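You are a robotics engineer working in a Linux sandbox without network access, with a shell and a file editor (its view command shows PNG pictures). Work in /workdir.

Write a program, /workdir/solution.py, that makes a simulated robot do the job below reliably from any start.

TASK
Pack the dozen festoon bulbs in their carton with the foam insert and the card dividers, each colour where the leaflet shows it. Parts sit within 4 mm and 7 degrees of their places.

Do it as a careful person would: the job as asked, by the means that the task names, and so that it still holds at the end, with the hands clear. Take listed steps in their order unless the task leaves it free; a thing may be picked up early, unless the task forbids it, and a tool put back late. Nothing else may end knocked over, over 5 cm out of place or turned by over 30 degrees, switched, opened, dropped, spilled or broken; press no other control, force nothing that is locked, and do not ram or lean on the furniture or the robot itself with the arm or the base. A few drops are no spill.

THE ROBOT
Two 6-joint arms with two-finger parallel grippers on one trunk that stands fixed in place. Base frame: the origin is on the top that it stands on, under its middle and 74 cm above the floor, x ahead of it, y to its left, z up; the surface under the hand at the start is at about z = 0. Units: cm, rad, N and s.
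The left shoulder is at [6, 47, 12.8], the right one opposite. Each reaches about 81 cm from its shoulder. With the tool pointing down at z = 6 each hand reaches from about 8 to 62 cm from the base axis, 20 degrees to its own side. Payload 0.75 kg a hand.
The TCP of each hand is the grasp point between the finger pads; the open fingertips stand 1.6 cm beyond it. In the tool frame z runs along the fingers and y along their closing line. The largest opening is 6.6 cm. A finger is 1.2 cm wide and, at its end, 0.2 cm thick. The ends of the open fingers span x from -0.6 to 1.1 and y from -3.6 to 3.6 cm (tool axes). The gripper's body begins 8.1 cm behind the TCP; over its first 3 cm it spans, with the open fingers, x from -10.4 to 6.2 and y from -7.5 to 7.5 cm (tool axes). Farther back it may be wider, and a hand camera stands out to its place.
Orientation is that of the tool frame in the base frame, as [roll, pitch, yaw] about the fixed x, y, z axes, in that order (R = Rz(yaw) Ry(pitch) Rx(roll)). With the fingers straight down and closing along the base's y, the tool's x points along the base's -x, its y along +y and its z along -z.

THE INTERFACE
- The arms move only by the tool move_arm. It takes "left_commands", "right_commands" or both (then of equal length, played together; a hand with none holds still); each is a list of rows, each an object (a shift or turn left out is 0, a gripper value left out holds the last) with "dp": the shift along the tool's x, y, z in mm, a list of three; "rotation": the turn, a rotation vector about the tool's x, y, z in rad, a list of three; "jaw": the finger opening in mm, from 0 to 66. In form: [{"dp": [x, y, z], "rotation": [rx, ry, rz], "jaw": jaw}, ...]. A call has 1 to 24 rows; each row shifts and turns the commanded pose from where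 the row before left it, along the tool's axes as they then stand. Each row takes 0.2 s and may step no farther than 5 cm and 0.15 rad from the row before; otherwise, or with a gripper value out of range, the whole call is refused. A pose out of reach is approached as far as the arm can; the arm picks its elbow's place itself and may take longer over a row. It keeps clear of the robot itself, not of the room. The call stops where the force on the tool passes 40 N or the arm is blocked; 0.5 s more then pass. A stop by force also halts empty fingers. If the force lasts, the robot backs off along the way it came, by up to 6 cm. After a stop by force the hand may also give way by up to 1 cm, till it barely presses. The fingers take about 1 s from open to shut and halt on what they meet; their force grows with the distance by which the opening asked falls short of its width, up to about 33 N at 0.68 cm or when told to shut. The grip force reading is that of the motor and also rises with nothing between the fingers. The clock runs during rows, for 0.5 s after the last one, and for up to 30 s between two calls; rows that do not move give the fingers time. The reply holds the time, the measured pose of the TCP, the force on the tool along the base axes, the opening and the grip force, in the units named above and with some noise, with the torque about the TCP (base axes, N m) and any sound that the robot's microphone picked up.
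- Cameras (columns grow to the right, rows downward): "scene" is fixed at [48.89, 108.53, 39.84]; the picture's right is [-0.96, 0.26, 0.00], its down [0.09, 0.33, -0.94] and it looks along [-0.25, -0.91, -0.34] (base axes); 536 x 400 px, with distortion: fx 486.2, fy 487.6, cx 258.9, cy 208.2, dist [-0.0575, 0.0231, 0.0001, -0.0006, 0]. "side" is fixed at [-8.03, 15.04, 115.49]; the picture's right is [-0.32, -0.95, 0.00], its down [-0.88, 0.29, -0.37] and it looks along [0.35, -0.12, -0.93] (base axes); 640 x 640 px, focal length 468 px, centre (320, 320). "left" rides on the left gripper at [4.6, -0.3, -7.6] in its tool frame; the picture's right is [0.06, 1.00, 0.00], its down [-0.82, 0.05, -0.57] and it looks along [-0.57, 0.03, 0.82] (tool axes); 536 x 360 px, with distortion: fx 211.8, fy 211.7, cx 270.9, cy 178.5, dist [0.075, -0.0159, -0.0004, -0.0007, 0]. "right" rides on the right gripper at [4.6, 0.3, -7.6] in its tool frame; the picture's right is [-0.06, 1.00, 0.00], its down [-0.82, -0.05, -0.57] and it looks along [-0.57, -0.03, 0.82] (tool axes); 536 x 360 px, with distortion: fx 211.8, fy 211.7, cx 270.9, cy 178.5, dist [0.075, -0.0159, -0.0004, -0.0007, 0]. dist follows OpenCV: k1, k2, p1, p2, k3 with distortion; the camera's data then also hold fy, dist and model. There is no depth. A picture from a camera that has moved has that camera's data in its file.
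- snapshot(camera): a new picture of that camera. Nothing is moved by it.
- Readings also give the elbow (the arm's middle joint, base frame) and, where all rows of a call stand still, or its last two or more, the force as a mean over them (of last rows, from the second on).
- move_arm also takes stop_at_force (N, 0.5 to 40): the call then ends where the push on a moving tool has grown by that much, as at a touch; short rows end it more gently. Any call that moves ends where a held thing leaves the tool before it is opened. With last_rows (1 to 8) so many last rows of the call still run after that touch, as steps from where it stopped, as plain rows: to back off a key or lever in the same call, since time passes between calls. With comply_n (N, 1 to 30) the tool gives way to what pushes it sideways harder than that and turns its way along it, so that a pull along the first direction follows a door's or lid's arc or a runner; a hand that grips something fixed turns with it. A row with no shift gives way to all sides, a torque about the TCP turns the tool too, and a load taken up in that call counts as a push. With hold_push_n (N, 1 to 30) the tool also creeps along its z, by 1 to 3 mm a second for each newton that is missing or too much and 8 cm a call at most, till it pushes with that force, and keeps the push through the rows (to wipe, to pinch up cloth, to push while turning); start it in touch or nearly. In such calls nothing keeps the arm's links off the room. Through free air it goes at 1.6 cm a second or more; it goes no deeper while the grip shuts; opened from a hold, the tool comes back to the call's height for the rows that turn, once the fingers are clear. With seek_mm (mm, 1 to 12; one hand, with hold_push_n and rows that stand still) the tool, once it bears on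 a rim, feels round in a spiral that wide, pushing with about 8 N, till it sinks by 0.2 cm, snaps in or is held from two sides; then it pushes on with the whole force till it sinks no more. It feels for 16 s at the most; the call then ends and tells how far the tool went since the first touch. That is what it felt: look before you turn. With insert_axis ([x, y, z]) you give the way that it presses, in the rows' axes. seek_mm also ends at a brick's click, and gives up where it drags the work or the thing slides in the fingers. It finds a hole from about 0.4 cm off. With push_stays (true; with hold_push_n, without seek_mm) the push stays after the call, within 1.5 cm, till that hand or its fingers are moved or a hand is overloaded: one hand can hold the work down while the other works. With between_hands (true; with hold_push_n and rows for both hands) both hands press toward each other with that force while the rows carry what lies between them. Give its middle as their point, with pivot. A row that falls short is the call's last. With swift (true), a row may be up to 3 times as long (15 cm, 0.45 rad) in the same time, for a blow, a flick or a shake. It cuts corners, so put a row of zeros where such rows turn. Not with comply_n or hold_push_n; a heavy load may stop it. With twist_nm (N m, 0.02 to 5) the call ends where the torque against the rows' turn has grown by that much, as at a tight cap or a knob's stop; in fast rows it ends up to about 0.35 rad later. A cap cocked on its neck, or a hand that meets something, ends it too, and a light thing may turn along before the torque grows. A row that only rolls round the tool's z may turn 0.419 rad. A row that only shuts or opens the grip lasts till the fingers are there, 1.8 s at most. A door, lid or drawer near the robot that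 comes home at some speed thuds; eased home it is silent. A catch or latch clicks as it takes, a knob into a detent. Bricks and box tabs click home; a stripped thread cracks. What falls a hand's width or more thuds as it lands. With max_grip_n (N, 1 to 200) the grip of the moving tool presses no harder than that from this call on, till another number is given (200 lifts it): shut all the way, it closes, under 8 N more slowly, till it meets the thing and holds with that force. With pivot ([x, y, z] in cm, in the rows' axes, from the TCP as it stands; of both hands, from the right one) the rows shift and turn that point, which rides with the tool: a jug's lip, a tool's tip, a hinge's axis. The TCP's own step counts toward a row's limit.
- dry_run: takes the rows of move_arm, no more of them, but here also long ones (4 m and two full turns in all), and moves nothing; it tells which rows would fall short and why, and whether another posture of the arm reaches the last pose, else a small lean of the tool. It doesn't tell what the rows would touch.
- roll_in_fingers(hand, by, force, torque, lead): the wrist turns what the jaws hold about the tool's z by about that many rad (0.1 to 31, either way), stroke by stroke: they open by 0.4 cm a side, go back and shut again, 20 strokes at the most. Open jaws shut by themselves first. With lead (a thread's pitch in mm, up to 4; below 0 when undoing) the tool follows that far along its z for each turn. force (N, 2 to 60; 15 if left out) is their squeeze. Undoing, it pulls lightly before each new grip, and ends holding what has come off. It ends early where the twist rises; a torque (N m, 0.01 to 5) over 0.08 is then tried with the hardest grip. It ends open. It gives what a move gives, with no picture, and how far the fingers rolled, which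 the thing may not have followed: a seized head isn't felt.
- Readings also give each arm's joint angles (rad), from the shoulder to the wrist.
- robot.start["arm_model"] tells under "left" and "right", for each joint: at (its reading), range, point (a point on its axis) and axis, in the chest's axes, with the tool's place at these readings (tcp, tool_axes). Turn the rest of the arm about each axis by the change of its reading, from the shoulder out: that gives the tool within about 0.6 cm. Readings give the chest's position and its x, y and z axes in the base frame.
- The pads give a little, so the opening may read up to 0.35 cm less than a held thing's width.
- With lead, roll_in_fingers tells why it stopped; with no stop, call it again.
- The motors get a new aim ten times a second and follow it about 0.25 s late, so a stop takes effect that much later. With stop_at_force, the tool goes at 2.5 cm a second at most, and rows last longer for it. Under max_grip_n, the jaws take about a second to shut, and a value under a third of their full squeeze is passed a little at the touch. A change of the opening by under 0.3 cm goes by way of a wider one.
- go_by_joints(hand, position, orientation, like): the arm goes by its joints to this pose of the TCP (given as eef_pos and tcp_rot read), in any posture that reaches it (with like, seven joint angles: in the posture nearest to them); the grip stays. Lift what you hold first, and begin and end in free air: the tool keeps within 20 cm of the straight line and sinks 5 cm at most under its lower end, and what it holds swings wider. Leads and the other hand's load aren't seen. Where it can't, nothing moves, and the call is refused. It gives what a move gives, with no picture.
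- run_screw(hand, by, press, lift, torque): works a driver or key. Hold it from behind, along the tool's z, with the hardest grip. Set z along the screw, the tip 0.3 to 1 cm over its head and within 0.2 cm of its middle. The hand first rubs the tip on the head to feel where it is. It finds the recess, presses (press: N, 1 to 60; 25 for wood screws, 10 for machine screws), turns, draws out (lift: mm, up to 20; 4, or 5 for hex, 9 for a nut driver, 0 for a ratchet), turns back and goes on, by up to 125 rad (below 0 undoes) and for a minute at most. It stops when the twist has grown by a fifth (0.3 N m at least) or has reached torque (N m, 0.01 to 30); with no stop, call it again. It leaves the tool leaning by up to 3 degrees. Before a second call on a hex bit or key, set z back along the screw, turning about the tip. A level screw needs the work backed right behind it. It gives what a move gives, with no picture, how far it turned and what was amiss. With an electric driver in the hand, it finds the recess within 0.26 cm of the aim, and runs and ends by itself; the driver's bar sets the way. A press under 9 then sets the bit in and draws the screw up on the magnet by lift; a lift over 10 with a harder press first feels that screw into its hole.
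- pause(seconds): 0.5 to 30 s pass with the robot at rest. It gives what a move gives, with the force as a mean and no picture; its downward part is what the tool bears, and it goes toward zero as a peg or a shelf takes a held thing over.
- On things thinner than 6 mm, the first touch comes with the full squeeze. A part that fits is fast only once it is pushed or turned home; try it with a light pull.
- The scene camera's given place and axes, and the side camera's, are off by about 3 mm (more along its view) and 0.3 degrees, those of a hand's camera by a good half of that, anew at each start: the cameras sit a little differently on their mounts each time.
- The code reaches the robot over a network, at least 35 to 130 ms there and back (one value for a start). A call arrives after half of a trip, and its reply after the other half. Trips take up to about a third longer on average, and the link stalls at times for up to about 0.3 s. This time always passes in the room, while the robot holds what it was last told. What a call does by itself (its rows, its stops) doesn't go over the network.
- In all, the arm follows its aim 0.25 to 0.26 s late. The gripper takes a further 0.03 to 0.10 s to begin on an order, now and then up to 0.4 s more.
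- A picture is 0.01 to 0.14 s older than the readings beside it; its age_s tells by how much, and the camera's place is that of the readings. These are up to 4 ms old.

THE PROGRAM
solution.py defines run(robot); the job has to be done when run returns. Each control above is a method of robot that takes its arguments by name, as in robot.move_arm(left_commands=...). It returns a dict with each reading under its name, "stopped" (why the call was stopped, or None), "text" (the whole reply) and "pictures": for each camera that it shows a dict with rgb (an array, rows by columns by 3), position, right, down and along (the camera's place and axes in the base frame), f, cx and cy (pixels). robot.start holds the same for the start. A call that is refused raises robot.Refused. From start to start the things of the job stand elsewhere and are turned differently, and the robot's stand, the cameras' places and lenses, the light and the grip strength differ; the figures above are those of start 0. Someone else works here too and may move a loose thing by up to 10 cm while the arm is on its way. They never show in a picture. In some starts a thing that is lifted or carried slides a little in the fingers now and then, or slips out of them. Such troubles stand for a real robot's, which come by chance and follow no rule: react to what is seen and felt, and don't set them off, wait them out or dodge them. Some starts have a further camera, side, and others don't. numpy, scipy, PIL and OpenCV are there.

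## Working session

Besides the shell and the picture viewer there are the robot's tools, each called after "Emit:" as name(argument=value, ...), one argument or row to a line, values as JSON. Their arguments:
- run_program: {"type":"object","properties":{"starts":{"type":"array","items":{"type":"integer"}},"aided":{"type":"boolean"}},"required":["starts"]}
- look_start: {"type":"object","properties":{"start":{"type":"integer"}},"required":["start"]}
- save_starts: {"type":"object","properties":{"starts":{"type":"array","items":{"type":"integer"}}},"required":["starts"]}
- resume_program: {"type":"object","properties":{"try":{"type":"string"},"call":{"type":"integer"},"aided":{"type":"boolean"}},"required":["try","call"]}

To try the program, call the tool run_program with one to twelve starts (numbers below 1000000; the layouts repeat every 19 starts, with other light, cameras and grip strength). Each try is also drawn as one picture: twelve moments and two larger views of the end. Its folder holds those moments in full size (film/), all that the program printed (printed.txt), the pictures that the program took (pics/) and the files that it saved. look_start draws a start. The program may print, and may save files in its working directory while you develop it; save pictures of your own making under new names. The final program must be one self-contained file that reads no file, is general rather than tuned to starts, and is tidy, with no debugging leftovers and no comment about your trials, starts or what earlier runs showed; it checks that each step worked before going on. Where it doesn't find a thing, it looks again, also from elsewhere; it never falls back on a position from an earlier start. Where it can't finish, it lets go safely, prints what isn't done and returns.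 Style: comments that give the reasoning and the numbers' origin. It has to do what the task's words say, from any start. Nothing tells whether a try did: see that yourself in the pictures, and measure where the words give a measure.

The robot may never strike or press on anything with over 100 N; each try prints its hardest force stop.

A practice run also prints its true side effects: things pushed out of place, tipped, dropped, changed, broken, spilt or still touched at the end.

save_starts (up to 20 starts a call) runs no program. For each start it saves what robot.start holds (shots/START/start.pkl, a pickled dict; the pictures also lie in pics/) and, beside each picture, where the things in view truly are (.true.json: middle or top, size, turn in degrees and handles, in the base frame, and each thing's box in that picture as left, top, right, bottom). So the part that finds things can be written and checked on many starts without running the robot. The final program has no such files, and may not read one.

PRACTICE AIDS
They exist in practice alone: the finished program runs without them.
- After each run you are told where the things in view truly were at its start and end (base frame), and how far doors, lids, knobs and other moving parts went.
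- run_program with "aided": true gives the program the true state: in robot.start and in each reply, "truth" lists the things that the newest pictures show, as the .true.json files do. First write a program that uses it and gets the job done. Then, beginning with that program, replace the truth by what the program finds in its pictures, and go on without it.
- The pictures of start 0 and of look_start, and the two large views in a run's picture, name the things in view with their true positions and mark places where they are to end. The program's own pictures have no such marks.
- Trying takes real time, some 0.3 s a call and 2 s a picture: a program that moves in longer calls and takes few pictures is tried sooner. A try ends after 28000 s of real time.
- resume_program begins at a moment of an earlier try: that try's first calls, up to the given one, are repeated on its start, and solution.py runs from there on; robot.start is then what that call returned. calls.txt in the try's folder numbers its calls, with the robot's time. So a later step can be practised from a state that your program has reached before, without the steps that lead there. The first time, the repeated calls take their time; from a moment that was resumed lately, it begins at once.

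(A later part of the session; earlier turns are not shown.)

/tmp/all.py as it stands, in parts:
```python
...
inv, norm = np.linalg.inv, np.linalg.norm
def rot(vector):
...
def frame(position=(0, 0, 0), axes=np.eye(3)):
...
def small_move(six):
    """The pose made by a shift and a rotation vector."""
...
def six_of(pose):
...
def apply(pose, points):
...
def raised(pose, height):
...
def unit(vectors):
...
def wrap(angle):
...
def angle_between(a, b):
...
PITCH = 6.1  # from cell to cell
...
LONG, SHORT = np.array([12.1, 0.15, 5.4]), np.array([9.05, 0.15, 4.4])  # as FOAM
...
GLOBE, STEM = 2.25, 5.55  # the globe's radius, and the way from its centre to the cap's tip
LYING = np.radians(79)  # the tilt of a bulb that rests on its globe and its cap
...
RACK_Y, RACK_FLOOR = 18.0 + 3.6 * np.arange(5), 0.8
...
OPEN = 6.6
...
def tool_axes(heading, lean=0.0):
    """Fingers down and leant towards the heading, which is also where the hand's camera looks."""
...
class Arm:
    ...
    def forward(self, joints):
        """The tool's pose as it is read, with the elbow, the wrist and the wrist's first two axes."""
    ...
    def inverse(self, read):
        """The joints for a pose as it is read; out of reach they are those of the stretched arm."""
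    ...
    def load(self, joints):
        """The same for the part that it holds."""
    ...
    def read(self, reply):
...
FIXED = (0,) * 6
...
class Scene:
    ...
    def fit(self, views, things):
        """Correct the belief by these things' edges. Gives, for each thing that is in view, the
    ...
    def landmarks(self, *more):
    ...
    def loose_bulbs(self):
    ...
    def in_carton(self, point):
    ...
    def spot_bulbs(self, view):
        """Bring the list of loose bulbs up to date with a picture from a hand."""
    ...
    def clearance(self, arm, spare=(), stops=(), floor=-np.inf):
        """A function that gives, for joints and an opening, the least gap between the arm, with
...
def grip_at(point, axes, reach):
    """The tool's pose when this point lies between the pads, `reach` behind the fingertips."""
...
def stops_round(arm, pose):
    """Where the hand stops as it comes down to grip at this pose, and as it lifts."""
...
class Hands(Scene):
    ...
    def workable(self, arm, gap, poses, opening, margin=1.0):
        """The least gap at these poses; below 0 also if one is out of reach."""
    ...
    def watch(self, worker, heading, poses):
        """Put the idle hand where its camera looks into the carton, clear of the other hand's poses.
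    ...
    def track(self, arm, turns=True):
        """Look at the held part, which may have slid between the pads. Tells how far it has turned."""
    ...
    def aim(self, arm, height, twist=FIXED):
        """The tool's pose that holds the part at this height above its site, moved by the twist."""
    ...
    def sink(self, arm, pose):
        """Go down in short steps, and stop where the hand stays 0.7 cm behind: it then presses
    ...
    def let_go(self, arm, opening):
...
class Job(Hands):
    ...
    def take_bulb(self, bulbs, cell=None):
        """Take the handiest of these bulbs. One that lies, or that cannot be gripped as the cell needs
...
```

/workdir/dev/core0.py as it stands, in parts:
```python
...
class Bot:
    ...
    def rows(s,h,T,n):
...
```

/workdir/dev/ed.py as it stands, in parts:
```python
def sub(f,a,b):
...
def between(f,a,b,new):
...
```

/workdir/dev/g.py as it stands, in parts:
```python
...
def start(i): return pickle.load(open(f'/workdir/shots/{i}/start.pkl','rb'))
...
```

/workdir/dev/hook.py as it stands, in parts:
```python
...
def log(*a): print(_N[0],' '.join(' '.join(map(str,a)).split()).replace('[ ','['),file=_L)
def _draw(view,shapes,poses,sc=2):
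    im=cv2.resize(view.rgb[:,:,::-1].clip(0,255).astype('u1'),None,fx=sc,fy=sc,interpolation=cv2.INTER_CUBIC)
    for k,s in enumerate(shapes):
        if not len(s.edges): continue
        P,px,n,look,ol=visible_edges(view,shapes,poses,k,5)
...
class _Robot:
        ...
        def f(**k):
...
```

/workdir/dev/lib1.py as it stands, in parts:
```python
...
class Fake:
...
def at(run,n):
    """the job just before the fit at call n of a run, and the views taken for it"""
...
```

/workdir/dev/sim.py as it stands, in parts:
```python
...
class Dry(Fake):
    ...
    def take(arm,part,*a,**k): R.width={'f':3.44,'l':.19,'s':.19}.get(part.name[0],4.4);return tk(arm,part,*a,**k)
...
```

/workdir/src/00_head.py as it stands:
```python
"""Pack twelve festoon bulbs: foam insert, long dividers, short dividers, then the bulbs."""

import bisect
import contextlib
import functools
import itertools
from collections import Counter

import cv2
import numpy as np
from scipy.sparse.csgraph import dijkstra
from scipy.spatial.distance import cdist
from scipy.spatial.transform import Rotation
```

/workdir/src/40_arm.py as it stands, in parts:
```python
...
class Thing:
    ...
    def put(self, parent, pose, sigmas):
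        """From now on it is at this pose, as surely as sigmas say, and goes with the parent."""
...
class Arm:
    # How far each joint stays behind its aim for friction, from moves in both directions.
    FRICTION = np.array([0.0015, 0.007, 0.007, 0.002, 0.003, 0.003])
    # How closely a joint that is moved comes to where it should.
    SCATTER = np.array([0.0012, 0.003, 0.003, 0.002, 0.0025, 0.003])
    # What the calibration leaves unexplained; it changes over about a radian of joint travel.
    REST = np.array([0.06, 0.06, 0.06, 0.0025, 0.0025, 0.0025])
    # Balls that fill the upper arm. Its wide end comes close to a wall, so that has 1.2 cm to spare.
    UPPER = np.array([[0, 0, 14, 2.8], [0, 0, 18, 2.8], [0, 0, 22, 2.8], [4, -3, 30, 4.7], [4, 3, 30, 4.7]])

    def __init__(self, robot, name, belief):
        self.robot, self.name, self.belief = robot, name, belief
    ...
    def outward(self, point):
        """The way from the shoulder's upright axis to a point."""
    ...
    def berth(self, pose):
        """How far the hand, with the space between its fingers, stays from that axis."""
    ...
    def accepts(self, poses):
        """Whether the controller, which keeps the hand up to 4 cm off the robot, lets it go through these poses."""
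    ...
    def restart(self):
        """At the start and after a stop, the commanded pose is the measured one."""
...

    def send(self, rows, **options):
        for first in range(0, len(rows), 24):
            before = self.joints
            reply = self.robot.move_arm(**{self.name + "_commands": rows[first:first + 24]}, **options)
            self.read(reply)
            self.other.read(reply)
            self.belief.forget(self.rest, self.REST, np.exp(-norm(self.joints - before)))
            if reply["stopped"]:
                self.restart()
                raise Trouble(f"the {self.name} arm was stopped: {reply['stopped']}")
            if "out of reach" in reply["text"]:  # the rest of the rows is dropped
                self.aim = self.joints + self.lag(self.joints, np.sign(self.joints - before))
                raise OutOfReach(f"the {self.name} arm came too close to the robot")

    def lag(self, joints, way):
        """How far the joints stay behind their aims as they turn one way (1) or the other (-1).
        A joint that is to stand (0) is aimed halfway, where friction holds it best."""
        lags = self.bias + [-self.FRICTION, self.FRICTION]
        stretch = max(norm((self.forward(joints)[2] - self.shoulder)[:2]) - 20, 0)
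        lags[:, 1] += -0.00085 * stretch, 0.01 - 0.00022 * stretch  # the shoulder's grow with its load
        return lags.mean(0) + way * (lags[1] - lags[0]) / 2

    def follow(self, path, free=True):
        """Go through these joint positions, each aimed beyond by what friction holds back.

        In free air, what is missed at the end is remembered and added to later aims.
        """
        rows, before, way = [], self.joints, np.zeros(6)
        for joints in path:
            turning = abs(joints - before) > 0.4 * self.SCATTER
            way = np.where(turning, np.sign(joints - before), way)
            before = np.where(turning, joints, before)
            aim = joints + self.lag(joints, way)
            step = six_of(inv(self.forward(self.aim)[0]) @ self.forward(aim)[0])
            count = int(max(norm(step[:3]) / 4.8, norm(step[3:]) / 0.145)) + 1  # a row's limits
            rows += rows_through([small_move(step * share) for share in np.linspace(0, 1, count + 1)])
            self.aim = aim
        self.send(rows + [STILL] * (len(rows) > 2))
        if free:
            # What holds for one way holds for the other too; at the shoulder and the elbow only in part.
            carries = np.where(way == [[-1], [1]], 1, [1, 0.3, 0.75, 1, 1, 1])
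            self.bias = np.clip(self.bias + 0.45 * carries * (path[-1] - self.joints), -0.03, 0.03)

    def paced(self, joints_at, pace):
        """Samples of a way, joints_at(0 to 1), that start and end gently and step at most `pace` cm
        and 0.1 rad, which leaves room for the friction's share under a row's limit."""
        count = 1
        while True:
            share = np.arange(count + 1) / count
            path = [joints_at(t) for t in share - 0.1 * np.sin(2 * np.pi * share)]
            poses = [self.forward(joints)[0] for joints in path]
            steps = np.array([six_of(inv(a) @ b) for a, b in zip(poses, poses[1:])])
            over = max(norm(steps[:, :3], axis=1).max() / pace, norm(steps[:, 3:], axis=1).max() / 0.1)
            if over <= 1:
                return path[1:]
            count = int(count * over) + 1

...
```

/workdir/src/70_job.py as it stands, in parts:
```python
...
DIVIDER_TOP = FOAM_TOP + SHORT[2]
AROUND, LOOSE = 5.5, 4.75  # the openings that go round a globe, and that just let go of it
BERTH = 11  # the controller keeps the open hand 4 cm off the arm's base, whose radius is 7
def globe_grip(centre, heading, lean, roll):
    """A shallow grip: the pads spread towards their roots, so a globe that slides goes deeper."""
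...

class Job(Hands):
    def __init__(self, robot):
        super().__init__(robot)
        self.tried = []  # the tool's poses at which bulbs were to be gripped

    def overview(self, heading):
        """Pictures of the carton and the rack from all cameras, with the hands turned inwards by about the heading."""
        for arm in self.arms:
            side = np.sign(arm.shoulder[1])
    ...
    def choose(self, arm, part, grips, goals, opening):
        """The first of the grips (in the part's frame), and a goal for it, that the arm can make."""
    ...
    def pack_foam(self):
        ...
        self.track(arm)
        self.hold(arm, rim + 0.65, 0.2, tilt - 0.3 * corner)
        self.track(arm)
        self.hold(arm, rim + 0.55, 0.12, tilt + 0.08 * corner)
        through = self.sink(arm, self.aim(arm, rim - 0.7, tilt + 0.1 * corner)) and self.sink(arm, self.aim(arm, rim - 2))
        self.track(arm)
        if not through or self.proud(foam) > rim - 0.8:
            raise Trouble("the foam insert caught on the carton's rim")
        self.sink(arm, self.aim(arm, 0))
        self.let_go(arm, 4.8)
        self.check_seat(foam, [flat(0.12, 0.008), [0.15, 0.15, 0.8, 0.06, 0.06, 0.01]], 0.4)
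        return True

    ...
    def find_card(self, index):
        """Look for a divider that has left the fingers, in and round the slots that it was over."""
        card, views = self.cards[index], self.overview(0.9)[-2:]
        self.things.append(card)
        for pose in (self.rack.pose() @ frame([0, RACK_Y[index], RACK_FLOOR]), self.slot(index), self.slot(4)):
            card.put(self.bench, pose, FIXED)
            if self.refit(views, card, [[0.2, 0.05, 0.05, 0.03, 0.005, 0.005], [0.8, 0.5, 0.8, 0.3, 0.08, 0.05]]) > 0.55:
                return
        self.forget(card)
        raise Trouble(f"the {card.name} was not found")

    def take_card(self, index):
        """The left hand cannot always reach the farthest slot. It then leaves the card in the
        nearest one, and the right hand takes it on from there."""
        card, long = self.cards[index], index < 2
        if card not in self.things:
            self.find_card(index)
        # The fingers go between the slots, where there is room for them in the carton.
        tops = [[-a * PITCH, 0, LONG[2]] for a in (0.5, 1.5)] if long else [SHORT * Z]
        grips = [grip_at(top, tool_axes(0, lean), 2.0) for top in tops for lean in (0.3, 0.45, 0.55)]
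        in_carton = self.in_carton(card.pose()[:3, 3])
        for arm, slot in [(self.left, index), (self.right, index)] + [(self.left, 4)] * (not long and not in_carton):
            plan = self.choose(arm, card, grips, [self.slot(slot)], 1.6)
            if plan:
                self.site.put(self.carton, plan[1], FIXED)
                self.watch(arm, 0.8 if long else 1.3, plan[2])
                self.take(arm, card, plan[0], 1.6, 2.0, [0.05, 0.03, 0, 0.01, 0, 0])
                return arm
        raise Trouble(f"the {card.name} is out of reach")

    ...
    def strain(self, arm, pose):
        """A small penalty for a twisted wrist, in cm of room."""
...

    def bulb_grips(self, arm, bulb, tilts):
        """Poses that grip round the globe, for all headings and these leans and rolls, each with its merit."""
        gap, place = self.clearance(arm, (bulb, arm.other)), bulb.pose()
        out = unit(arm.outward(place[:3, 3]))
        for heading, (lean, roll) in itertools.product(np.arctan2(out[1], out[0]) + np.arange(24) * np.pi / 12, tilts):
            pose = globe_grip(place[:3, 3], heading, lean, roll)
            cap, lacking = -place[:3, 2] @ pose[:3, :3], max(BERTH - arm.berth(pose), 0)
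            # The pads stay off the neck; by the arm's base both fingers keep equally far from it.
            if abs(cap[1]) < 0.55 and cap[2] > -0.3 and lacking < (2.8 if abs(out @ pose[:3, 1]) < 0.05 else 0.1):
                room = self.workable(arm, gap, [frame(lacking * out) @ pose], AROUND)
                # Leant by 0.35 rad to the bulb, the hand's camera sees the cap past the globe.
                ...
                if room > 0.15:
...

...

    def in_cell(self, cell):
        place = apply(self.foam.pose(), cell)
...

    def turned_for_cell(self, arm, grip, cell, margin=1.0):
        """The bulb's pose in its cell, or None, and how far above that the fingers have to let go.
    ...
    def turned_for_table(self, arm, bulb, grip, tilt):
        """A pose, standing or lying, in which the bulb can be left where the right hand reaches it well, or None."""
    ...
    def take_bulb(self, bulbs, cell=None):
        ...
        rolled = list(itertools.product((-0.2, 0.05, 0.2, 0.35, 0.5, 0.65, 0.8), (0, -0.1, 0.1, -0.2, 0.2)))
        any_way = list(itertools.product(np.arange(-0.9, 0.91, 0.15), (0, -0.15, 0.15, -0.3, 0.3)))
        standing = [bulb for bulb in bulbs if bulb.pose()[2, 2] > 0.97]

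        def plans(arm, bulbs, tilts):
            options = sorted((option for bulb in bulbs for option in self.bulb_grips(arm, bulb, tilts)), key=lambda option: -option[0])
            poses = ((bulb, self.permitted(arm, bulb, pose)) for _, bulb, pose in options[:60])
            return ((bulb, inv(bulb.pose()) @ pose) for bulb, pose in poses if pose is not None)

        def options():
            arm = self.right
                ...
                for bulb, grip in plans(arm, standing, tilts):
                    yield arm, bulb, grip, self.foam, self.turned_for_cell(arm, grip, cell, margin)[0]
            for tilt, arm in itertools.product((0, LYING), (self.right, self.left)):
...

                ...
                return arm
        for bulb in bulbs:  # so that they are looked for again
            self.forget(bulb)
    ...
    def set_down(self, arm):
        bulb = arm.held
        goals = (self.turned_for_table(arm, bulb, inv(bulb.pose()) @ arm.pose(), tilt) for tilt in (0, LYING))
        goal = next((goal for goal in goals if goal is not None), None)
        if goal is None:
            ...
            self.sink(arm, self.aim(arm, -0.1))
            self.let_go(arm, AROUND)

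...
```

```bash
cd /workdir; sed -n 764,796p runs/020_start49/log.txt | grep " mv " | cut -c1-140; cat > /tmp/t.py <<'E'
exec(open('/workdir/dev/lib1.py').read())
import re,os
ns=sorted(int(re.search(r'st(\d+)',f.split('/')[-1])[1]) for f in glob.glob('/workdir/runs/020_start49/st*.z'))
for m in (300,400,440,468,476,487,500,535,700,730):
    n=min(ns,key=lambda k:abs(k-m));J,V=at('020_start49',n);print(n,np.round(J.right.bias*1e3).astype(int).tolist(),J.right.joints)
E
OMP_NUM_THREADS=1 python3 /tmp/t.py
```

```text
463 mv right 7 dq [4.19 2.96 -8.6 3.05 -2.4 3.51] dp [0.02 0.31 0.14] F [-1.2 0.5 -5.3] w 4.37
466 mv right 50 dq [6.05 -31.02 45.58 8.43 -30.17 4.09] dp [-0.56 0.12 0.51] F [-4.4 -9.9 -2.1] w 4.33
469 mv right 7 dq [3.19 -29.98 53.93 2.36 -28.8 5.63] dp [-0.3 -0.05 0.16] F [-4. -10.3 -2. ] w 4.33
470 mv right 1 dq [-1.07 -6.03 51.55 2.85 -25.51 -0.96] dp [-0.07 -0.19 -1.32] F [-5.3 -11.8 -1.6] w 4.33
471 mv right 1 dq [0.84 -11.86 56.56 -2.3 -22.52 2.21] dp [-0.12 -0.27 -1.13] F [-2.9 -6.8 -1.3] w 4.33
472 mv right 1 dq [-0.01 -28.88 45.62 8.39 -15.28 -0.13] dp [-0.26 -0.22 0.29] F [6.4 15.2 1.6] w 4.33
473 mv right 1 dq [0.14 -10.91 85.68 1.51 -33.1 5.82] dp [-0.21 -0.41 -2.19] F [-4. -10.3 -2.2] w 4.33
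474 mv right 2 dq [0.3 -23.36 68.01 -1.51 -28.28 4.68] dp [-0.14 -0.35 -0.78] F [5.1 15.3 1.6] w 4.33
477 mv right 1 dq [-0.41 10.11 13.92 1.88 2.3 -8.57] dp [-0.11 -0.3 -1.19] F [5.8 14.5 1.6] w 4.33
478 mv right 1 dq [0.34 4.77 8.55 -0.04 4.79 -3.59] dp [-0.1 -0.22 -0.67] F [-5.8 -16.5 -4. ] w 4.33
479 mv right 1 dq [-0.01 -5.59 31.49 -4.33 -12.13 2.78] dp [-0.03 -0.29 -0.72] F [-2.4 -7.9 -1.8] w 4.33
480 mv right 1 dq [-0.31 0.17 23.74 -3.2 -6.57 -0.6 ] dp [-0.02 -0.28 -0.84] F [0.3 3. 1.3] w 4.33
481 mv right 1 dq [0.16 -0.22 24.21 -4.08 -6.67 0.15] dp [-0.04 -0.28 -0.83] F [0.6 3.7 0.5] w 4.33
482 mv right 1 dq [-0.15 -1.51 22.84 10.48 -3.16 -0.98] dp [-0.29 -0.23 -0.76] F [3.9 10.5 2.9] w 4.33
483 mv right 1 dq [0.06 0.97 8.97 -3.55 0.03 0.58] dp [0.01 -0.16 -0.39] F [-0.3 -1.4 -4.3] w 4.33
484 mv right 1 dq [0.71 -0.98 25.9 -0.86 -7.17 3.04] dp [-0.14 -0.26 -0.86] F [3. 10.3 2.5] w 4.33
485 mv right 1 dq [-0.22 1.2 33.12 1.23 -12.54 -0.14] dp [-0.12 -0.27 -1.24] F [-2.5 -6. -1. ] w 4.33
298 [[-2, 7, -6, 8, -1, -6], [-2, -8, -3, 8, -1, -6]] [ 1.422  0.13   1.732 -0.04   0.741  0.049]
402 [[-3, 1, 4, 3, -4, -10], [-3, -5, 3, 3, -4, -10]] [ 1.031  0.481  1.161 -0.091  1.123  0.28 ]
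437 [[-4, 2, 19, 1, -12, 1], [-4, -8, 16, 1, -12, 1]] [ 1.048  0.683  1.061 -0.304  1.5    1.881]
468 [[-5, -2, 29, 3, -15, -7], [-5, -14, 17, 3, -15, -7]] [ 1.208  0.861  0.482 -0.124  1.337  0.453]
476 [[-4, -30, 30, 8, -30, 1], [-4, -30, 30, 8, -30, 1]] [ 1.21   0.982  0.414 -0.103  1.379  0.45 ]
487 [[-4, -26, 30, 9, -30, -4], [-4, -27, 30, 9, -30, -4]] [ 1.22   0.893  0.584 -0.145  1.234  0.476]
501 [[-4, -29, 30, 9, -30, -2], [-4, -29, 30, 9, -30, -2]] [ 1.214  0.908  0.567 -0.122  1.273  0.459]
535 [[-3, -30, 30, 10, -30, -1], [-3, -30, 30, 10, -30, -1]] [ 1.222  0.891  0.586 -0.135  1.23   0.472]
701 [[-5, 2, 12, -9, 0, -1], [-5, -11, 5, -9, 0, -1]] [ 0.385  0.133  2.056  0.175  1.377 -2.805]
730 [[-2, -29, 30, 14, -20, -19], [-2, -30, 30, 14, -20, -19]] [ 1.107  0.94   0.569  0.547  1.389 -1.274]
```

```bash
cd /workdir
cat > /tmp/t.py <<'E'
exec(open('/workdir/dev/lib1.py').read())
from scipy.optimize import least_squares
for d in sorted(glob.glob('/workdir/runs/020*')):
    if '56' in d[-3:]: continue
    R=Fake(0);R.start=pickle.load(open(d+'/start.pkl','rb'));J=Job(R);rec=pickle.load(open(d+'/rec.pkl','rb'))
    for arm in J.arms[1:]:
        h=arm.name;P=lambda r:frame(r[h+'_eef_pos'],Rotation.from_euler('xyz',r[h+'_tcp_rot']).as_matrix())
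        C=P(R.start);S=[];ev=[]
        for n,(c,k,a) in enumerate(rec,1):
            if c!='move_arm' or h+'_commands' not in k: continue
            if a['stopped'] or 'out of reach' in a['text']: ev.append(n)
            if ev: continue
            for row in k[h+'_commands']: C=C@frame(np.array(row.get('dp',[0,0,0]))/10,rot(row.get('rotation',[0,0,0])))
            S.append((n,C,P(a)))
        def res(x,S): return np.concatenate([(wrap(arm.inverse(small_move(x)@C)-arm.inverse(M)))/[.002,.012,.007,.004,.004,.004] for n,C,M in S])
        out=''
        for part in (S[:len(S)//2],S[len(S)//2:]):
            r=least_squares(res,np.zeros(6),args=(part,),loss='soft_l1');D=small_move(r.x);P0=P(R.start)
            out+=f' | at start {np.round((D@P0-P0)[:3,3],2)} rot {np.round(r.x[3:]*1e3)} rms {res(0*r.x,part).std():.1f}->{r.fun.std():.1f}'
        print(d[-2:],ev[:4],np.round(1e3*six_of(frame(axes=tool_axes(0))@inv(frame(axes=P0[:3,:3])))[3:]),' '.join(out.split()))
E
OMP_NUM_THREADS=1 python3 /tmp/t.py
```

```text
38 [] [ 9. -7. -2.] | at start [-0.1 -0.06 0.88] rot [ 17. -12. 0.] rms 2.9->1.6 | at start [-0.29 -0.04 0.62] rot [ 11. -10. 1.] rms 2.0->1.5
49 [] [ 11. -10.  -0.] | at start [-0.1 0.18 0.71] rot [ 14. -11. -4.] rms 3.6->1.8 | at start [0.02 0.26 0.55] rot [ 10. -13. -4.] rms 3.6->1.5
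50 [] [11. -9.  1.] | at start [-0.06 -0.06 0.8 ] rot [ 14. -15. 1.] rms 2.8->1.7 | at start [-0.04 -0.05 0.61] rot [ 11. -15. 2.] rms 2.3->1.4
52 [] [ 9. -4. -2.] | at start [-0.12 -0.18 0.63] rot [ 16. -10. -1.] rms 2.2->1.4 | at start [-0.24 -0.09 0.57] rot [ 15. -13. -2.] rms 2.5->1.4
53 [] [ 9. -5. -3.] | at start [-0.06 0.02 0.52] rot [10. -9. -3.] rms 1.8->1.4 | at start [-0.11 0.11 0.6 ] rot [ 10. -10. -3.] rms 2.2->1.3
54 [] [  9. -10.  -1.] | at start [-0.21 -0.12 0.63] rot [ 12. -13. -1.] rms 2.7->1.4 | at start [-0.27 -0.1 0.58] rot [ 11. -17. -1.] rms 2.9->1.3
55 [768] [ -2. -11.   1.] | at start [-0.03 0.08 0.6 ] rot [ -3. -16. 1.] rms 3.0->1.5 | at start [-0.12 0.14 0.6 ] rot [ -3. -17. 2.] rms 3.0->1.5
59 [] [11. -7. -4.] | at start [ 0.01 -0.1 0.8 ] rot [16. -7. -1.] rms 2.8->1.8 | at start [ 0.06 -0.16 0.7 ] rot [16. -9. -0.] rms 2.1->1.4
62 [] [ 9. -7. -2.] | at start [-0.05 0.02 0.53] rot [ 14. -11. -0.] rms 2.1->1.5 | at start [0.08 0.02 0.52] rot [ 13. -16. -2.] rms 2.5->1.4
65 [] [ 7. -7. -2.] | at start [-0.09 -0.13 0.46] rot [10. -7. -1.] rms 1.7->1.4 | at start [-0.08 -0.14 0.55] rot [ 14. -12. -1.] rms 2.2->1.4
70 [] [ 7. -7.  1.] | at start [-0.13 -0.09 0.63] rot [ 9. -8. 2.] rms 2.1->1.5 | at start [-0.11 -0.06 0.77] rot [ 10. -10. 4.] rms 2.3->1.5
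```

```bash
cd /workdir; cat > dev/lagdata.py <<'E'
exec(open('/workdir/dev/lib1.py').read())
import re
DATA=[]
for d in sorted(glob.glob('/workdir/runs/020*')+glob.glob('/workdir/runs/019*')):
    if '56' in d[-3:]: continue
    R=Fake(0);R.start=pickle.load(open(d+'/start.pkl','rb'));J=Job(R);rec=pickle.load(open(d+'/rec.pkl','rb'))
    free={};mode=''
    for l in open(d+'/log.txt'):
        w=l.split()
        if len(w)>2 and w[1]=='>': mode=w[2]
        if len(w)>2 and w[1]=='mv' and mode!='sink': free[int(w[0])]=(mode,np.array(re.search(r'dq \[(.*?)\]',l)[1].split(),float)/1e3)
    for arm in J.arms:
        h=arm.name;P=lambda r:frame(r[h+'_eef_pos'],Rotation.from_euler('xyz',r[h+'_tcp_rot']).as_matrix())
        C=P(R.start);S=[];q=arm.joints;rows=[]
        for n,(c,k,a) in enumerate(rec,1):
            if c!='move_arm' or h+'_commands' not in k: continue
            if a['stopped'] or 'out of reach' in a['text']: break
            for row in k[h+'_commands']: C=C@frame(np.array(row.get('dp',[0,0,0]))/10,rot(row.get('rotation',[0,0,0])));rows.append(C)
            if len(k[h+'_commands'])<24 or n in free:
                if n in free: S.append(dict(n=n,rows=np.array(rows),q0=q,q=arm.inverse(P(a)),mode=free[n][0],dq=free[n][1]))
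                q=arm.inverse(P(a));rows=[]
        DATA.append(dict(run=d[-11:],arm=h,P0=P(R.start),S=S))
pickle.dump(DATA,open('/tmp/lag.pkl','wb'))
E
OMP_NUM_THREADS=1 python3 dev/lagdata.py; cat > /tmp/t.py <<'E'
exec(open('/workdir/dev/lib1.py').read())
from scipy.optimize import least_squares
DATA=pickle.load(open('/tmp/lag.pkl','rb'));J=Job(Fake(0));OUT=[]
for D in DATA:
    R=Fake(0);R.start=pickle.load(open('/workdir/runs/'+D['run']+'/start.pkl','rb'));arm=getattr(Job(R),D['arm']);P0=D['P0']
    Q=np.array([s['q'] for s in D['S']]);Cs=[s['rows'][-1] for s in D['S']]
    way=[]
    for s in D['S']:
        if len(s['rows'])<=2: w=s['q']-s['q0'];w=np.sign(w)*(abs(w)>.002)
        else: w=arm.inverse(s['rows'][-1])-arm.inverse(s['rows'][max(-6,-len(s['rows']))]);w=np.sign(w)*(abs(w)>.03)
        way.append(w)
    W=np.array(way);r=np.array([norm((arm.forward(q)[2]-arm.shoulder)[:2]) for q in Q])
    T=lambda x:P0@small_move(x)@inv(P0)
    x0=six_of(inv(P0)@frame(P0[:3,3]+.6*Z,tool_axes(0)))
    E0=np.array([arm.inverse(T(x0)@C) for C in Cs]);Jx=np.stack([(np.array([arm.inverse(T(x0+e)@C) for C in Cs])-E0)/1e-4 for e in 1e-4*np.eye(6)],-1)
    def res(p):
        lag=p[6:12]+W*p[12:18];lag[:,1]+=(r-40)*(p[18]+W[:,1]*p[19])
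        e=(wrap(E0+Jx@p[:6]-Q)-lag)*(W!=0)/Arm.SCATTER
        return np.r_[e.ravel(),p[3:6]/.0005]
    f=least_squares(res,np.zeros(20),loss='soft_l1',x_scale=np.r_[[1]*3,[.01]*15,1e-3,1e-3]);p=f.x;e=f.fun[:-3].reshape(-1,6)*Arm.SCATTER
    l0=arm.inverse(T(x0+p[:6])@P0)-arm.joints
    OUT.append((D['arm'],np.r_[(T(x0+p[:6])@P0-P0)[:3,3],p[6:]*1e3,1e3*np.sqrt((e**2).sum(0)/(W!=0).sum(0)),l0*1e3]))
np.set_printoptions(precision=2)
for h in('left','right'):
    A=np.array([o for a,o in OUT if a==h])
    for nm,sl in(('start off',slice(0,3)),('mean',slice(3,9)),('half',slice(9,15)),('slopes',slice(15,17)),('resid',slice(17,23)),('lag at start',slice(23,29))): print(h,nm,A[:,sl].mean(0),'sd',A[:,sl].std(0))
    print('now',1e3*np.sqrt(np.mean([s['dq']**2 for D in DATA if D['arm']==h for s in D['S']],0)))
E
OMP_NUM_THREADS=1 python3 /tmp/t.py
```

```text
left start off [-0.08  0.1   0.71] sd [0.11 0.09 0.19]
left mean [  0.71 -15.69  -4.27  -1.35  -0.1   -0.15] sd [1.85 9.66 3.21 1.66 2.81 1.18]
left half [ 2.22 14.48  6.45  2.39  3.84  2.3 ] sd [ 0.69 12.09  2.07  1.65  0.85  1.11]
left slopes [-0.43  0.09] sd [0.46 0.76]
left resid [ nan 5.13 5.18  nan 4.28 4.16] sd [ nan 2.58 1.65  nan 1.07 1.28]
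left lag at start [  0.77 -13.72  -3.52  -2.25   0.39  -0.17] sd [2.47 4.31 8.73 1.54 5.12 2.78]
now [3.36 3.67 5.54 6.81 4.86 6.6 ]
right start off [-0.03 -0.05  0.66] sd [0.13 0.12 0.22]
right mean [ -3.97 -19.15  -6.1    0.52  -0.56  -0.27] sd [10.58  6.16  5.4   2.02  4.74  2.11]
right half [-0.43 17.23  6.48  2.46  3.53  2.47] sd [13.87  5.22  2.32  0.8   1.08  0.69]
right slopes [-0.47  0.36] sd [0.78 0.86]
right resid [3.08 5.67 7.97 4.44 5.25 5.12] sd [1.55 2.61 2.87 1.24 1.51 1.1 ]
right lag at start [ -0.21 -11.9   -5.79   0.16   0.38   1.3 ] sd [3.16 5.08 7.1  2.27 4.97 3.01]
now [4.72 5.18 9.99 8.24 6.55 7.72]/tmp/t.py:22: RuntimeWarning: invalid value encountered in divide
  OUT.append((D['arm'],np.r_[(T(x0+p[:6])@P0-P0)[:3,3],p[6:]*1e3,1e3*np.sqrt((e**2).sum(0)/(W!=0).sum(0)),l0*1e3]))
```

```bash
cd /workdir; cat > /tmp/t.py <<'E'
exec(open('/workdir/dev/lib1.py').read())
DATA=pickle.load(open('/tmp/lag.pkl','rb'))
for D in DATA:
    R=Fake(0);R.start=pickle.load(open('/workdir/runs/'+D['run']+'/start.pkl','rb'));arm=D['A']=getattr(Job(R),D['arm'])
    for s in D['S']:  # the way that the program meant: replay its own bias
        goal=s['q']+s['dq'];c=arm.inverse(s['rows'][-1])-goal;m=arm.lag(goal,0);s['way']=w=np.clip(np.round((c-m)/(arm.lag(goal,1)-m)),-1,1)
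        arm.bias=np.clip(arm.bias+.45*np.where(w==[[-1],[1]],1,[1,.3,.75,1,1,1])*s['dq'],-.03,.03)
        s['r']=max(norm((arm.forward(goal)[2]-arm.shoulder)[:2])-20,0)
def test(leak,mean,snap,gain=.45,big=9):
    L=[];N=[];ST=[]
    for D in DATA:
        arm=D['A'];arm.bias=np.zeros((2,6));P0=D['P0'];T=frame(P0[:3,3]+.68*Z,tool_axes(0))@inv(P0) if snap==1 else arm.forward(arm.inverse(P0)+arm.lag(arm.inverse(P0),0)+mean)[0]@inv(P0) if snap==2 else np.eye(4)
        for s in D['S']:
            w=s['way'];C=s['rows'][-1];aim=arm.inverse(T@C);miss=wrap(aim-arm.lag(s['q'],w)-mean-s['q'])
            half=(arm.lag(s['q'],1)-arm.lag(s['q'],0));miss=np.where(w==0,miss-np.clip(miss,-half,half),miss)
            e=(arm.forward(s['q']+miss)[0]-arm.forward(s['q'])[0])@[0,0,6,1];e=np.r_[norm(e[:2]),abs(e[2]),abs(miss).max()]
            (N if len(s['rows'])<=2 else L).append(e)
            if s['q'][2]<.75: ST.append(e)
            if abs(miss).max()>big: lk=.8*miss
            else:
                arm.bias=np.clip(arm.bias+gain*np.where(w==[[-1],[1]],1,[1,.3,.75,1,1,1])*miss,-.03,.03);lk=leak*arm.bias.mean(0);arm.bias-=lk
            T=arm.forward(aim-lk)[0]@inv(C)
    f=lambda A:'%.3f %.3f (95: %.2f %.2f)'%(*np.mean(A,0)[:2],*np.percentile(A,95,axis=0)[:2])
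    print(leak,np.any(mean),snap,gain,big,'long',f(L),'nudge',f(N),'stretched',f(ST))
M=np.array([0,-.0115,-.005,0,0,0]);O=np.zeros(6)
test(0,O,0);test(0,O,0,big=.025);test(0,M,1);test(0,M,1,big=.025);test(0,M,1,big=.04);test(.1,M,1);test(.1,M,2);test(.3,M,2);test(1,M,2);test(1,O,0);test(.1,M,2,.3);test(1,M,2,.3);test(0,M,1,.3)
E
OMP_NUM_THREADS=1 python3 /tmp/t.py
```

```text
0 False 0 0.45 9 long 0.203 0.187 (95: 0.45 0.51) nudge 0.150 0.150 (95: 0.34 0.49) stretched 0.212 0.344 (95: 0.54 1.09)
0 False 0 0.45 0.025 long 0.219 0.209 (95: 0.50 0.59) nudge 0.141 0.144 (95: 0.31 0.45) stretched 0.178 0.274 (95: 0.43 0.77)
0 True 1 0.45 9 long 0.196 0.188 (95: 0.44 0.52) nudge 0.143 0.139 (95: 0.34 0.43) stretched 0.171 0.261 (95: 0.40 0.75)
0 True 1 0.45 0.025 long 0.212 0.200 (95: 0.49 0.57) nudge 0.146 0.145 (95: 0.34 0.45) stretched 0.179 0.281 (95: 0.45 0.88)
0 True 1 0.45 0.04 long 0.198 0.196 (95: 0.45 0.55) nudge 0.141 0.135 (95: 0.33 0.41) stretched 0.162 0.253 (95: 0.38 0.77)
0.1 True 1 0.45 9 long 0.169 0.163 (95: 0.37 0.45) nudge 0.133 0.128 (95: 0.30 0.40) stretched 0.142 0.236 (95: 0.32 0.66)
0.1 True 2 0.45 9 long 0.165 0.167 (95: 0.37 0.46) nudge 0.131 0.128 (95: 0.29 0.39) stretched 0.141 0.240 (95: 0.32 0.66)
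0.3 True 2 0.45 9 long 0.164 0.168 (95: 0.37 0.46) nudge 0.132 0.129 (95: 0.29 0.40) stretched 0.140 0.251 (95: 0.32 0.71)
1 True 2 0.45 9 long 0.163 0.170 (95: 0.37 0.46) nudge 0.133 0.133 (95: 0.29 0.40) stretched 0.144 0.262 (95: 0.32 0.75)
1 False 0 0.45 9 long 0.176 0.203 (95: 0.39 0.58) nudge 0.135 0.146 (95: 0.29 0.45) stretched 0.157 0.310 (95: 0.35 1.02)
0.1 True 2 0.3 9 long 0.162 0.166 (95: 0.36 0.44) nudge 0.135 0.129 (95: 0.29 0.39) stretched 0.140 0.245 (95: 0.31 0.65)
1 True 2 0.3 9 long 0.159 0.169 (95: 0.35 0.45) nudge 0.136 0.134 (95: 0.30 0.40) stretched 0.142 0.265 (95: 0.31 0.79)
0 True 1 0.3 9 long 0.192 0.180 (95: 0.44 0.49) nudge 0.150 0.143 (95: 0.34 0.44) stretched 0.169 0.250 (95: 0.38 0.72)
```

```bash
cd /workdir; cat dev/ed.py dev/state.py; cat > /tmp/e.py <<'E'
exec(open('/workdir/dev/ed.py').read())
f='40_arm'
import glob
E
grep -n "bias\|restart\|\.lag(" src/*.py dev/sim.py dev/hook.py dev/state.py | cut -c1-110
```

```text
def sub(f,a,b):
    f='/workdir/'+f;s=open(f).read();assert s.count(a)==1,(f,s.count(a),a);open(f,'w').write(s.replace(a,b))
def between(f,a,b,new):
    f='/workdir/'+f;s=open(f).read();i=s.index(a);j=s.index(b,i) if b else len(s);open(f,'w').write(s[:i]+new+s[j:])


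import pickle as _pk, zlib as _zl
def _fixed_things(J): return [J.left,J.right,J.left.camera,J.right.camera,J.left.fingers,J.right.fingers,J.feet,J.bench,J.carton,J.tray,J.rack,*J.cards,J.leaflet,J.foam,J.site,*[J.cameras[n] for n in J.fixed]]
def dump_state(J):
    A=_fixed_things(J)+J.bulbs;ix=lambda t:None if t is None else A.index(t);k=np.flatnonzero(np.diag(J.belief.cov))
    return _zl.compress(_pk.dumps(dict(mean=J.belief.mean,k=k,cov=J.belief.cov[np.ix_(k,k)],things=[ix(t) for t in J.things],
      arms=[(a.joints,a.aim,a.bias,a.opening,ix(a.held)) for a in J.arms],all=[(ix(t.parent),t.base,t.slot,getattr(t.shape,'colour',None)) for t in A[2:]])))
def load_state(J,z):
    d=_pk.loads(_zl.decompress(z));A=_fixed_things(J)
    for p,b,s,c in d['all'][len(A)-2:]: A.append(Thing(J.belief,COLOURS[c]+' bulb',BulbShape(c)));A[-1].seen_from=25
    for t,(p,b,s,c) in zip(A[2:],d['all']): t.parent,t.base,t.slot=None if p is None else A[p],b,s
    for a,(q,aim,bias,w,h) in zip(J.arms,d['arms']): a.joints,a.aim,a.bias,a.opening,a.held=q,aim,bias,w,None if h is None else A[h]
    J.things=[A[k] for k in d['things']];J.belief.mean=d['mean'];J.belief.cov=np.zeros((len(d['mean']),)*2);J.belief.cov[np.ix_(d['k'],d['k'])]=d['cov']
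src/40_arm.py:117:        self.restart()
src/40_arm.py:228:    def restart(self):
src/40_arm.py:230:        self.aim, self.bias = self.joints.copy(), np.zeros((2, 6))
src/40_arm.py:240:                self.restart()
src/40_arm.py:243:                self.aim = self.joints + self.lag(self.joints, np.sign(self.joints - before)
src/40_arm.py:249:        lags = self.bias + [-self.FRICTION, self.FRICTION]
src/40_arm.py:264:            aim = joints + self.lag(joints, way)
src/40_arm.py:273:            self.bias = np.clip(self.bias + 0.45 * carries * (path[-1] - self.joints), -0.03
dev/state.py:8:      arms=[(a.joints,a.aim,a.bias,a.opening,ix(a.held)) for a in J.arms],all=[(ix(t.parent),t.
dev/state.py:13:    for a,(q,aim,bias,w,h) in zip(J.arms,d['arms']): a.joints,a.aim,a.bias,a.opening,a.held=q,
```

```bash
cd /workdir; cat > /tmp/e.py <<'E'
exec(open('/workdir/dev/ed.py').read())
f='src/40_arm.py'
sub(f,'''    # How far each joint stays behind its aim for friction, from moves in both directions.
    FRICTION = np.array([0.0015, 0.007, 0.007, 0.002, 0.003, 0.003])
''','''    # How far each joint stays behind its aim for gravity and for friction, from moves in both directions.
    SAG = np.array([0, -0.0065, -0.005, 0, 0, 0])
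    FRICTION = np.array([0.0015, 0.012, 0.007, 0.002, 0.003, 0.003])
''')
sub(f,'''        self.restart()
        self.home''','''        self.friction = self.FRICTION
        self.aim = self.joints + self.lag(self.joints, np.zeros(6))  # the joints of the commanded pose
        self.home''')
between(f,'    def restart(self):','    def send(','')
sub(f,'''                self.restart()
''','''                self.aim = self.joints
''')
between(f,'        lags = self.bias + [','    def follow','''        stretch = max(norm((self.forward(joints)[2] - self.shoulder)[:2]) - 20, 0)
        lags = self.SAG + way * self.friction
        lags[1] += (0.00032 * way[1] - 0.00054) * stretch  # the shoulder's grow with its load
        return lags

''')
sub(f,'''        """Go through these joint positions, each aimed beyond by what friction holds back.

        In free air, what is missed at the end is remembered and added to later aims.
        """
''','''        """Go through these joint positions, each aimed beyond by what friction holds back."""
''')
between(f,'        if free:\n','    def paced','''        # Rows only tell changes, so the commanded pose is not known exactly. In free air, where friction
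        # alone reads under 25 N, a miss corrects it; at the shoulder and the elbow also the friction.
        if free and norm(self.force) < 25:
            correction = 0.42 * (path[-1] - self.joints)
            rubbing = correction * way * [0, 0.35, 0.12, 0, 0, 0]
            self.friction = np.clip(self.friction + rubbing, 0, 2 * self.FRICTION)
            self.aim = self.aim - correction + way * rubbing

''')
sub('src/00_head.py','import Counter','import Counter, namedtuple')
f='src/70_job.py'
between(f,'AROUND, LOOSE =','BERTH = ','''# Ways to hold a bulb: how far from the globe's centre, its thickness there, the opening that goes round
# it, and how far (as a sine) the neck may point towards a pad. The last two are for one that lies awkwardly.
Hold = namedtuple("Hold", "along thickness opening slant")
SNUG, BY_CAP, WIDE = Hold(0, 2 * GLOBE, 5.5, 0.55), Hold(4, 2.6, 3.5, 0.2), Hold(0, 2 * GLOBE, OPEN, 0.8)
LOOSE = 4.75  # the opening that just lets go of a globe
''')
sub(f,'''        for pose in (self.rack.pose() @ frame([0, RACK_Y[index], RACK_FLOOR]), self.slot(index), self.slot(4)):
''','''        slots = [index] if index < 2 else range(index, 5)
        for pose in (self.rack.pose() @ frame([0, RACK_Y[index], RACK_FLOOR]), *map(self.slot, slots)):
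''')
between(f,'        """The left hand cannot always','            plan = self.choose(arm, card','''        """Where the left hand does not reach a short divider's slot, it leaves the card in a
        nearer one, and the right hand takes it on from there."""
        card, long = self.cards[index], index < 2
        if card not in self.things:
            self.find_card(index)
        # The fingers go between the slots, where there is room for them in the carton.
        tops = [[-a * PITCH, 0, LONG[2]] for a in (0.5, 1.5)] if long else [SHORT * Z]
        ways = [(self.left, index), (self.right, index)]
        if not long and self.in_carton(card.pose()[:3, 3]):
            # They centre it as they close: a long divider that is pushed against a wall would be lifted too.
            aside = (inv(self.carton.pose()) @ card.pose())[1, 3]
            tops[0][1] = np.clip(PITCH * round(aside / PITCH) - aside, -0.2, 0.2)
        elif not long:
            ways += [(self.left, slot) for slot in range(index + 1, 5)]
        grips = [grip_at(top, tool_axes(0, lean), 2.0) for top in tops for lean in (0.3, 0.45, 0.55)]
        for arm, slot in ways:
''')
sub(f,'''        self.sink(arm, self.aim(arm, 0))
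        self.let_go(arm, 4.8)
''','''        if self.sink(arm, self.aim(arm, 0.6)):
            self.track(arm)
            self.hold(arm, 0.5, 0.1)
            self.sink(arm, self.aim(arm, 0))
        self.let_go(arm, 4.8)
''')
between(f,'    def bulb_grips','    def in_cell','''    def bulb_grips(self, arm, bulb, tilts, hold):
        """Poses that grip the bulb, for all headings and these leans and rolls, each with its merit."""
        gap, place = self.clearance(arm, (bulb, arm.other)), bulb.pose() @ frame(-hold.along * Z)
        out = unit(arm.outward(place[:3, 3]))
        for heading, (lean, roll) in itertools.product(np.arctan2(out[1], out[0]) + np.arange(24) * np.pi / 12, tilts):
            pose = globe_grip(place[:3, 3], heading, lean, roll)
            cap = -place[:3, 2] @ pose[:3, :3]
            # The pads stay off the neck, and the bulb's other end does not point up into the hand.
            if abs(cap[1]) > hold.slant or (cap[2] if hold.along else -cap[2]) > 0.3:
                continue
            lacking, tries = max(BERTH - arm.berth(pose), 0), sum(norm(pose - tried) < 0.7 for tried in self.tried)
            if lacking < leeway(arm, pose, hold) and tries < 3:
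                room = self.workable(arm, gap, [frame(lacking * out) @ pose], hold.opening)
                # Leant by 0.35 rad to the bulb, the hand's camera sees the cap past the globe.
                flaws = self.strain(arm, pose) + abs(cap[0] - 0.35) + 2 * abs(cap[1]) + 2 * lacking + tries
                if room > 0.15:
                    yield min(room, 1.2) - flaws, bulb, pose

    def permitted(self, arm, bulb, pose, hold):
        """The pose, moved away from the arm's base as far as the controller demands, or None if the
        way there and back is not free."""
        gap, out = self.clearance(arm, (bulb, arm.other)), unit(arm.outward(pose[:3, 3]))
        shifts = np.arange(0, leeway(arm, pose, hold) + 0.1, 0.1)
        spare = 0.1 if shifts[-1] > 1 else 0.4  # a pinch cannot afford more

        def accepted(shift):
            stops = stops_round(arm, frame((shift - spare) * out) @ pose)
            return min(map(arm.berth, stops)) > BERTH + 4 or arm.accepts(stops)

        for shift in shifts[0 if accepted(0) else bisect.bisect(shifts, False, 1, key=accepted):][:1]:
            stops = stops_round(arm, frame(shift * out) @ pose)
            if self.workable(arm, gap, stops, hold.opening, 0.75) > 0.15:
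                return stops[2]
        return None

''')
sub(f,'''class Job(Hands):''','''def leeway(arm, pose, hold):
    """How far a grip may be moved away from the arm's base. Where both fingers are equally far
    from it, their edges can pinch the globe well beside its middle."""
    even = hold is SNUG and abs(unit(arm.outward(pose[:3, 3])) @ pose[:3, 1]) < 0.08
    return 2.8 if even else (hold.opening - hold.thickness) / 2 - 0.25


class Job(Hands):''')
sub(f,'''        any_way = list(itertools.product(np.arange(-0.9, 0.91, 0.15), (0, -0.15, 0.15, -0.3, 0.3)))
''','''        any_way = list(itertools.product(0.15 * np.arange(-6, 7), 0.15 * np.arange(-3, 4)))
''')
between(f,'        def plans(arm, bulbs, tilts):','            return ((bulb, inv','''        def plans(arm, bulbs, tilts, hold=SNUG):
            grips = sorted((grip for bulb in bulbs for grip in self.bulb_grips(arm, bulb, tilts, hold)), key=lambda grip: -grip[0])
            poses = ((bulb, self.permitted(arm, bulb, pose, hold)) for _, bulb, pose in grips[:60])
''')
between(f,'                    yield arm, bulb, grip, self.foam,','        for bulb in bulbs:  # so','''                    yield arm, bulb, SNUG, grip, self.foam, self.turned_for_cell(arm, grip, cell, margin)[0]
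            for (tilt, hold), arm in itertools.product([(0, SNUG), (LYING, SNUG), (LYING, BY_CAP), (LYING, WIDE)], self.arms[::-1]):
                for bulb, grip in itertools.islice(plans(arm, set(bulbs) - set(standing) if tilt else bulbs, any_way, hold), 12):
                    yield arm, bulb, hold, grip, self.bench, self.turned_for_table(arm, bulb, grip, tilt)

        for arm, bulb, hold, grip, ground, goal in options():
            if goal is not None:
                bulb.shape.thickness = hold.thickness
                self.site.put(ground, goal, FIXED)
                self.tried.append(bulb.pose() @ grip)
                self.watch(arm, 1.0, [raised(pose, height) @ grip for pose in (bulb.pose(), goal) for height in (0, 10)])
                self.take(arm, bulb, grip, hold.opening, 3.0, [0.3] * 3 + ([0] * 3 if bulb in standing else [0.02, 0.02, 0.1]))
                return arm
''')
sub(f,'''        bulb = arm.held
        goals = (self.turned_for_table(arm, bulb, inv(bulb.pose()) @ arm.pose(), tilt) for tilt in (0, LYING))
''','''        bulb, tilts = arm.held, (0, LYING) if self.site.pose()[2, 2] > 0.9 else (LYING,)
        goals = (self.turned_for_table(arm, bulb, inv(bulb.pose()) @ arm.pose(), tilt) for tilt in tilts)
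''')
sub(f,'self.let_go(arm, AROUND)','self.let_go(arm, bulb.shape.thickness + 1)')
sub('dev/state.py','arms=[(a.joints,a.aim,a.bias,','arms=[(a.joints,a.aim,a.friction,')
sub('dev/state.py','a.joints,a.aim,a.bias,a.opening,a.held=q,aim,bias,','a.joints,a.aim,a.friction,a.opening,a.held=q,aim,(bias if bias.ndim==1 else a.FRICTION),')
E
python3 /tmp/e.py; grep -n AROUND src/*.py dev/*.py | grep -v sol_ | cut -c1-100; sed -n 30,70p dev/sim.py
```

```text
    J.read_chart=lambda v:[0,1,2,3,2,3,0,1,1,0,3,2]
    for c,p,ax in pickle.load(open('bulbs.pkl','rb'))[i%19]:
        if p[2]<3: ax=rot(Z*{5:LY5,13:LY13}[i%19])@rot(Y*LYING);p=p+1.65*ax[:,2]
        b=J.add(COLOURS[c]+' bulb',BulbShape(c),J.bench,frame(p-origin(i)-[0,3,0],ax));b.seen_from=30
    tk=J.take
    def take(arm,part,*a,**k): R.width={'f':3.44,'l':.19,'s':.19}.get(part.name[0],4.4);return tk(arm,part,*a,**k)
    J.take=take
    return R,J
if __name__=='__main__':
  for i in map(int,sys.argv[1:]):
    R,J=make(i);t=time.time();J.survey=lambda w:0;import traceback;lib1.print=lambda *a:print(i,*a,[f.name for f in traceback.extract_tb(sys.exc_info()[2])]);sb=J.set_down;J.likeliest_axis=lambda *a:(Z,0)
    J.set_down=lambda arm:(sb(arm),print(i,'stand',arm.name,J.site.pose()[:3,3].round()))
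    for what,*st in J.steps(J.read_chart(0)):
        if not J.persist(*st,tries=3): print(i,'FAILED',what)
    print(i,'done',R.n,R.rows,getattr(R,'dry',0),'%.0f s'%(time.time()-t),flush=True)
```

```bash
cd /workdir; cat > /tmp/t.py <<'E'
exec(open('/workdir/dev/lib1.py').read())
J,V=at('020_start55',921)
J.fit(V[-1:],J.landmarks());J.spot_bulbs(V[-1])
Arm.accepts=lambda self,poses:min(map(self.berth,poses))>10.9
J.watch=lambda *a:0
def take(arm,b,grip,opening,*a): P=b.pose()@grip;print(arm.name,'open',opening,'off',np.round(apply(inv(grip),0*Z),1),'tilt %.2f'%angle_between(-Z,P[:3,2]),'goal up %.1f'%J.site.pose()[2,2],end=' ')
J.take=take
def go(b):
    t=time.time();J.tried=[]
    try: J.take_bulb([b],[0,0,0])
    except Trouble as e: print('NONE',end=' ');J.things.append(b)
    print('%.0fs'%(time.time()-t))
B={b.name[0]:b for b in J.loose_bulbs()};go(B['b']);go(B['r']);b=B['r']
for r in (12.5,13.3,14):
  for ang in (1.57,1.25,1.9):
    b.put(J.bench,frame([6+r,-47,2.25],rot(Z*ang)@rot(Y*LYING)),FIXED);print(r,ang,end=' ');go(b)
E
OMP_NUM_THREADS=1 python3 /tmp/t.py; head -3 runs/020_start55/calls.txt; sed -n '739p;921p' runs/020_start55/calls.txt | cut -c1-100; wc -l runs/020_start55/calls.txt; python3 -c "
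import pickle;r=pickle.load(open('/workdir/runs/020_start55/rec.pkl','rb'));print(len(r))"
```

```text
right open 6.6 off [0.3 0.  0.9] tilt 0.33 goal up 0.2 17s
right open 5.5 off [ 0.5 -0.2  1. ] tilt 0.47 goal up 1.0 6s
12.5 1.57 NONE 15s
12.5 1.25 right open 6.6 off [0.6 0.1 1.1] tilt 0.62 goal up 0.2 11s
12.5 1.9 right open 6.6 off [-0.2  0.3  1.4] tilt 0.76 goal up 0.2 12s
13.3 1.57 right open 6.6 off [0.6 0.2 1.1] tilt 0.62 goal up 0.2 11s
13.3 1.25 right open 5.5 off [0.4 0.  0.9] tilt 0.73 goal up 1.0 5s
13.3 1.9 right open 5.5 off [0.2 0.  1. ] tilt 0.73 goal up 0.2 11s
14 1.57 right open 5.5 off [0.1 0.2 1.1] tilt 0.63 goal up 1.0 3s
14 1.25 right open 5.5 off [0.5 0.2 1. ] tilt 0.60 goal up 1.0 3s
14 1.9 right open 5.5 off [0.3 0.  0.9] tilt 0.54 goal up 1.0 10s
1 7.8 s move_arm
2 12.3 s move_arm
3 12.4 s snapshot
739 1166.0 s snapshot
921 1573.1 s snapshot
982 runs/020_start55/calls.txt
982
```

```bash
cd /workdir; sed -i '/^B={/,$d' /tmp/t.py; cat >> /tmp/t.py <<'E'
b={b.name[0]:b for b in J.loose_bulbs()}['b']
for x,y,ang in ((49,-3,1.57),(50,-3,1.57),(51,-3,1.57),(51,-3,1.0),(49,-3,2.1),(49,6,1.57),(51,6,-1.57),(36,-18,0),(36,-18.3,3.14),(23,-3,1.57),(36,-61,0),(21.6,-30,1.57)):
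    b.put(J.bench,frame([x,y,2.25],rot(Z*ang)@rot(Y*LYING)),FIXED);print(x,y,ang,end=' ');go(b)
E
OMP_NUM_THREADS=1 python3 /tmp/t.py
```

```text
49 -3 1.57 NONE 20s
50 -3 1.57 NONE 15s
51 -3 1.57 right open 3.5 off [-3.7  0.2  0.7] tilt 0.15 goal up 0.2 13s
51 -3 1.0 right open 6.6 off [ 0.3 -0.   0.9] tilt 0.33 goal up 0.2 18s
49 -3 2.1 right open 3.5 off [-3.6 -0.7  1.4] tilt 0.33 goal up 0.2 15s
49 6 1.57 NONE 23s
51 6 -1.57 left open 3.5 off [-3.6 -0.4  0.1] tilt 0.00 goal up 0.2 14s
36 -18 0 right open 6.6 off [0.3 0.  0.9] tilt 0.73 goal up 0.2 23s
36 -18.3 3.14 NONE 20s
23 -3 1.57 right open 5.5 off [0.3 0.  0.9] tilt 0.45 goal up 1.0 7s
36 -61 0 right open 6.6 off [0.3 0.  0.9] tilt 0.85 goal up 0.2 15s
21.6 -30 1.57 right open 5.5 off [0.3 0.  0.9] tilt 0.47 goal up 1.0 5s
```

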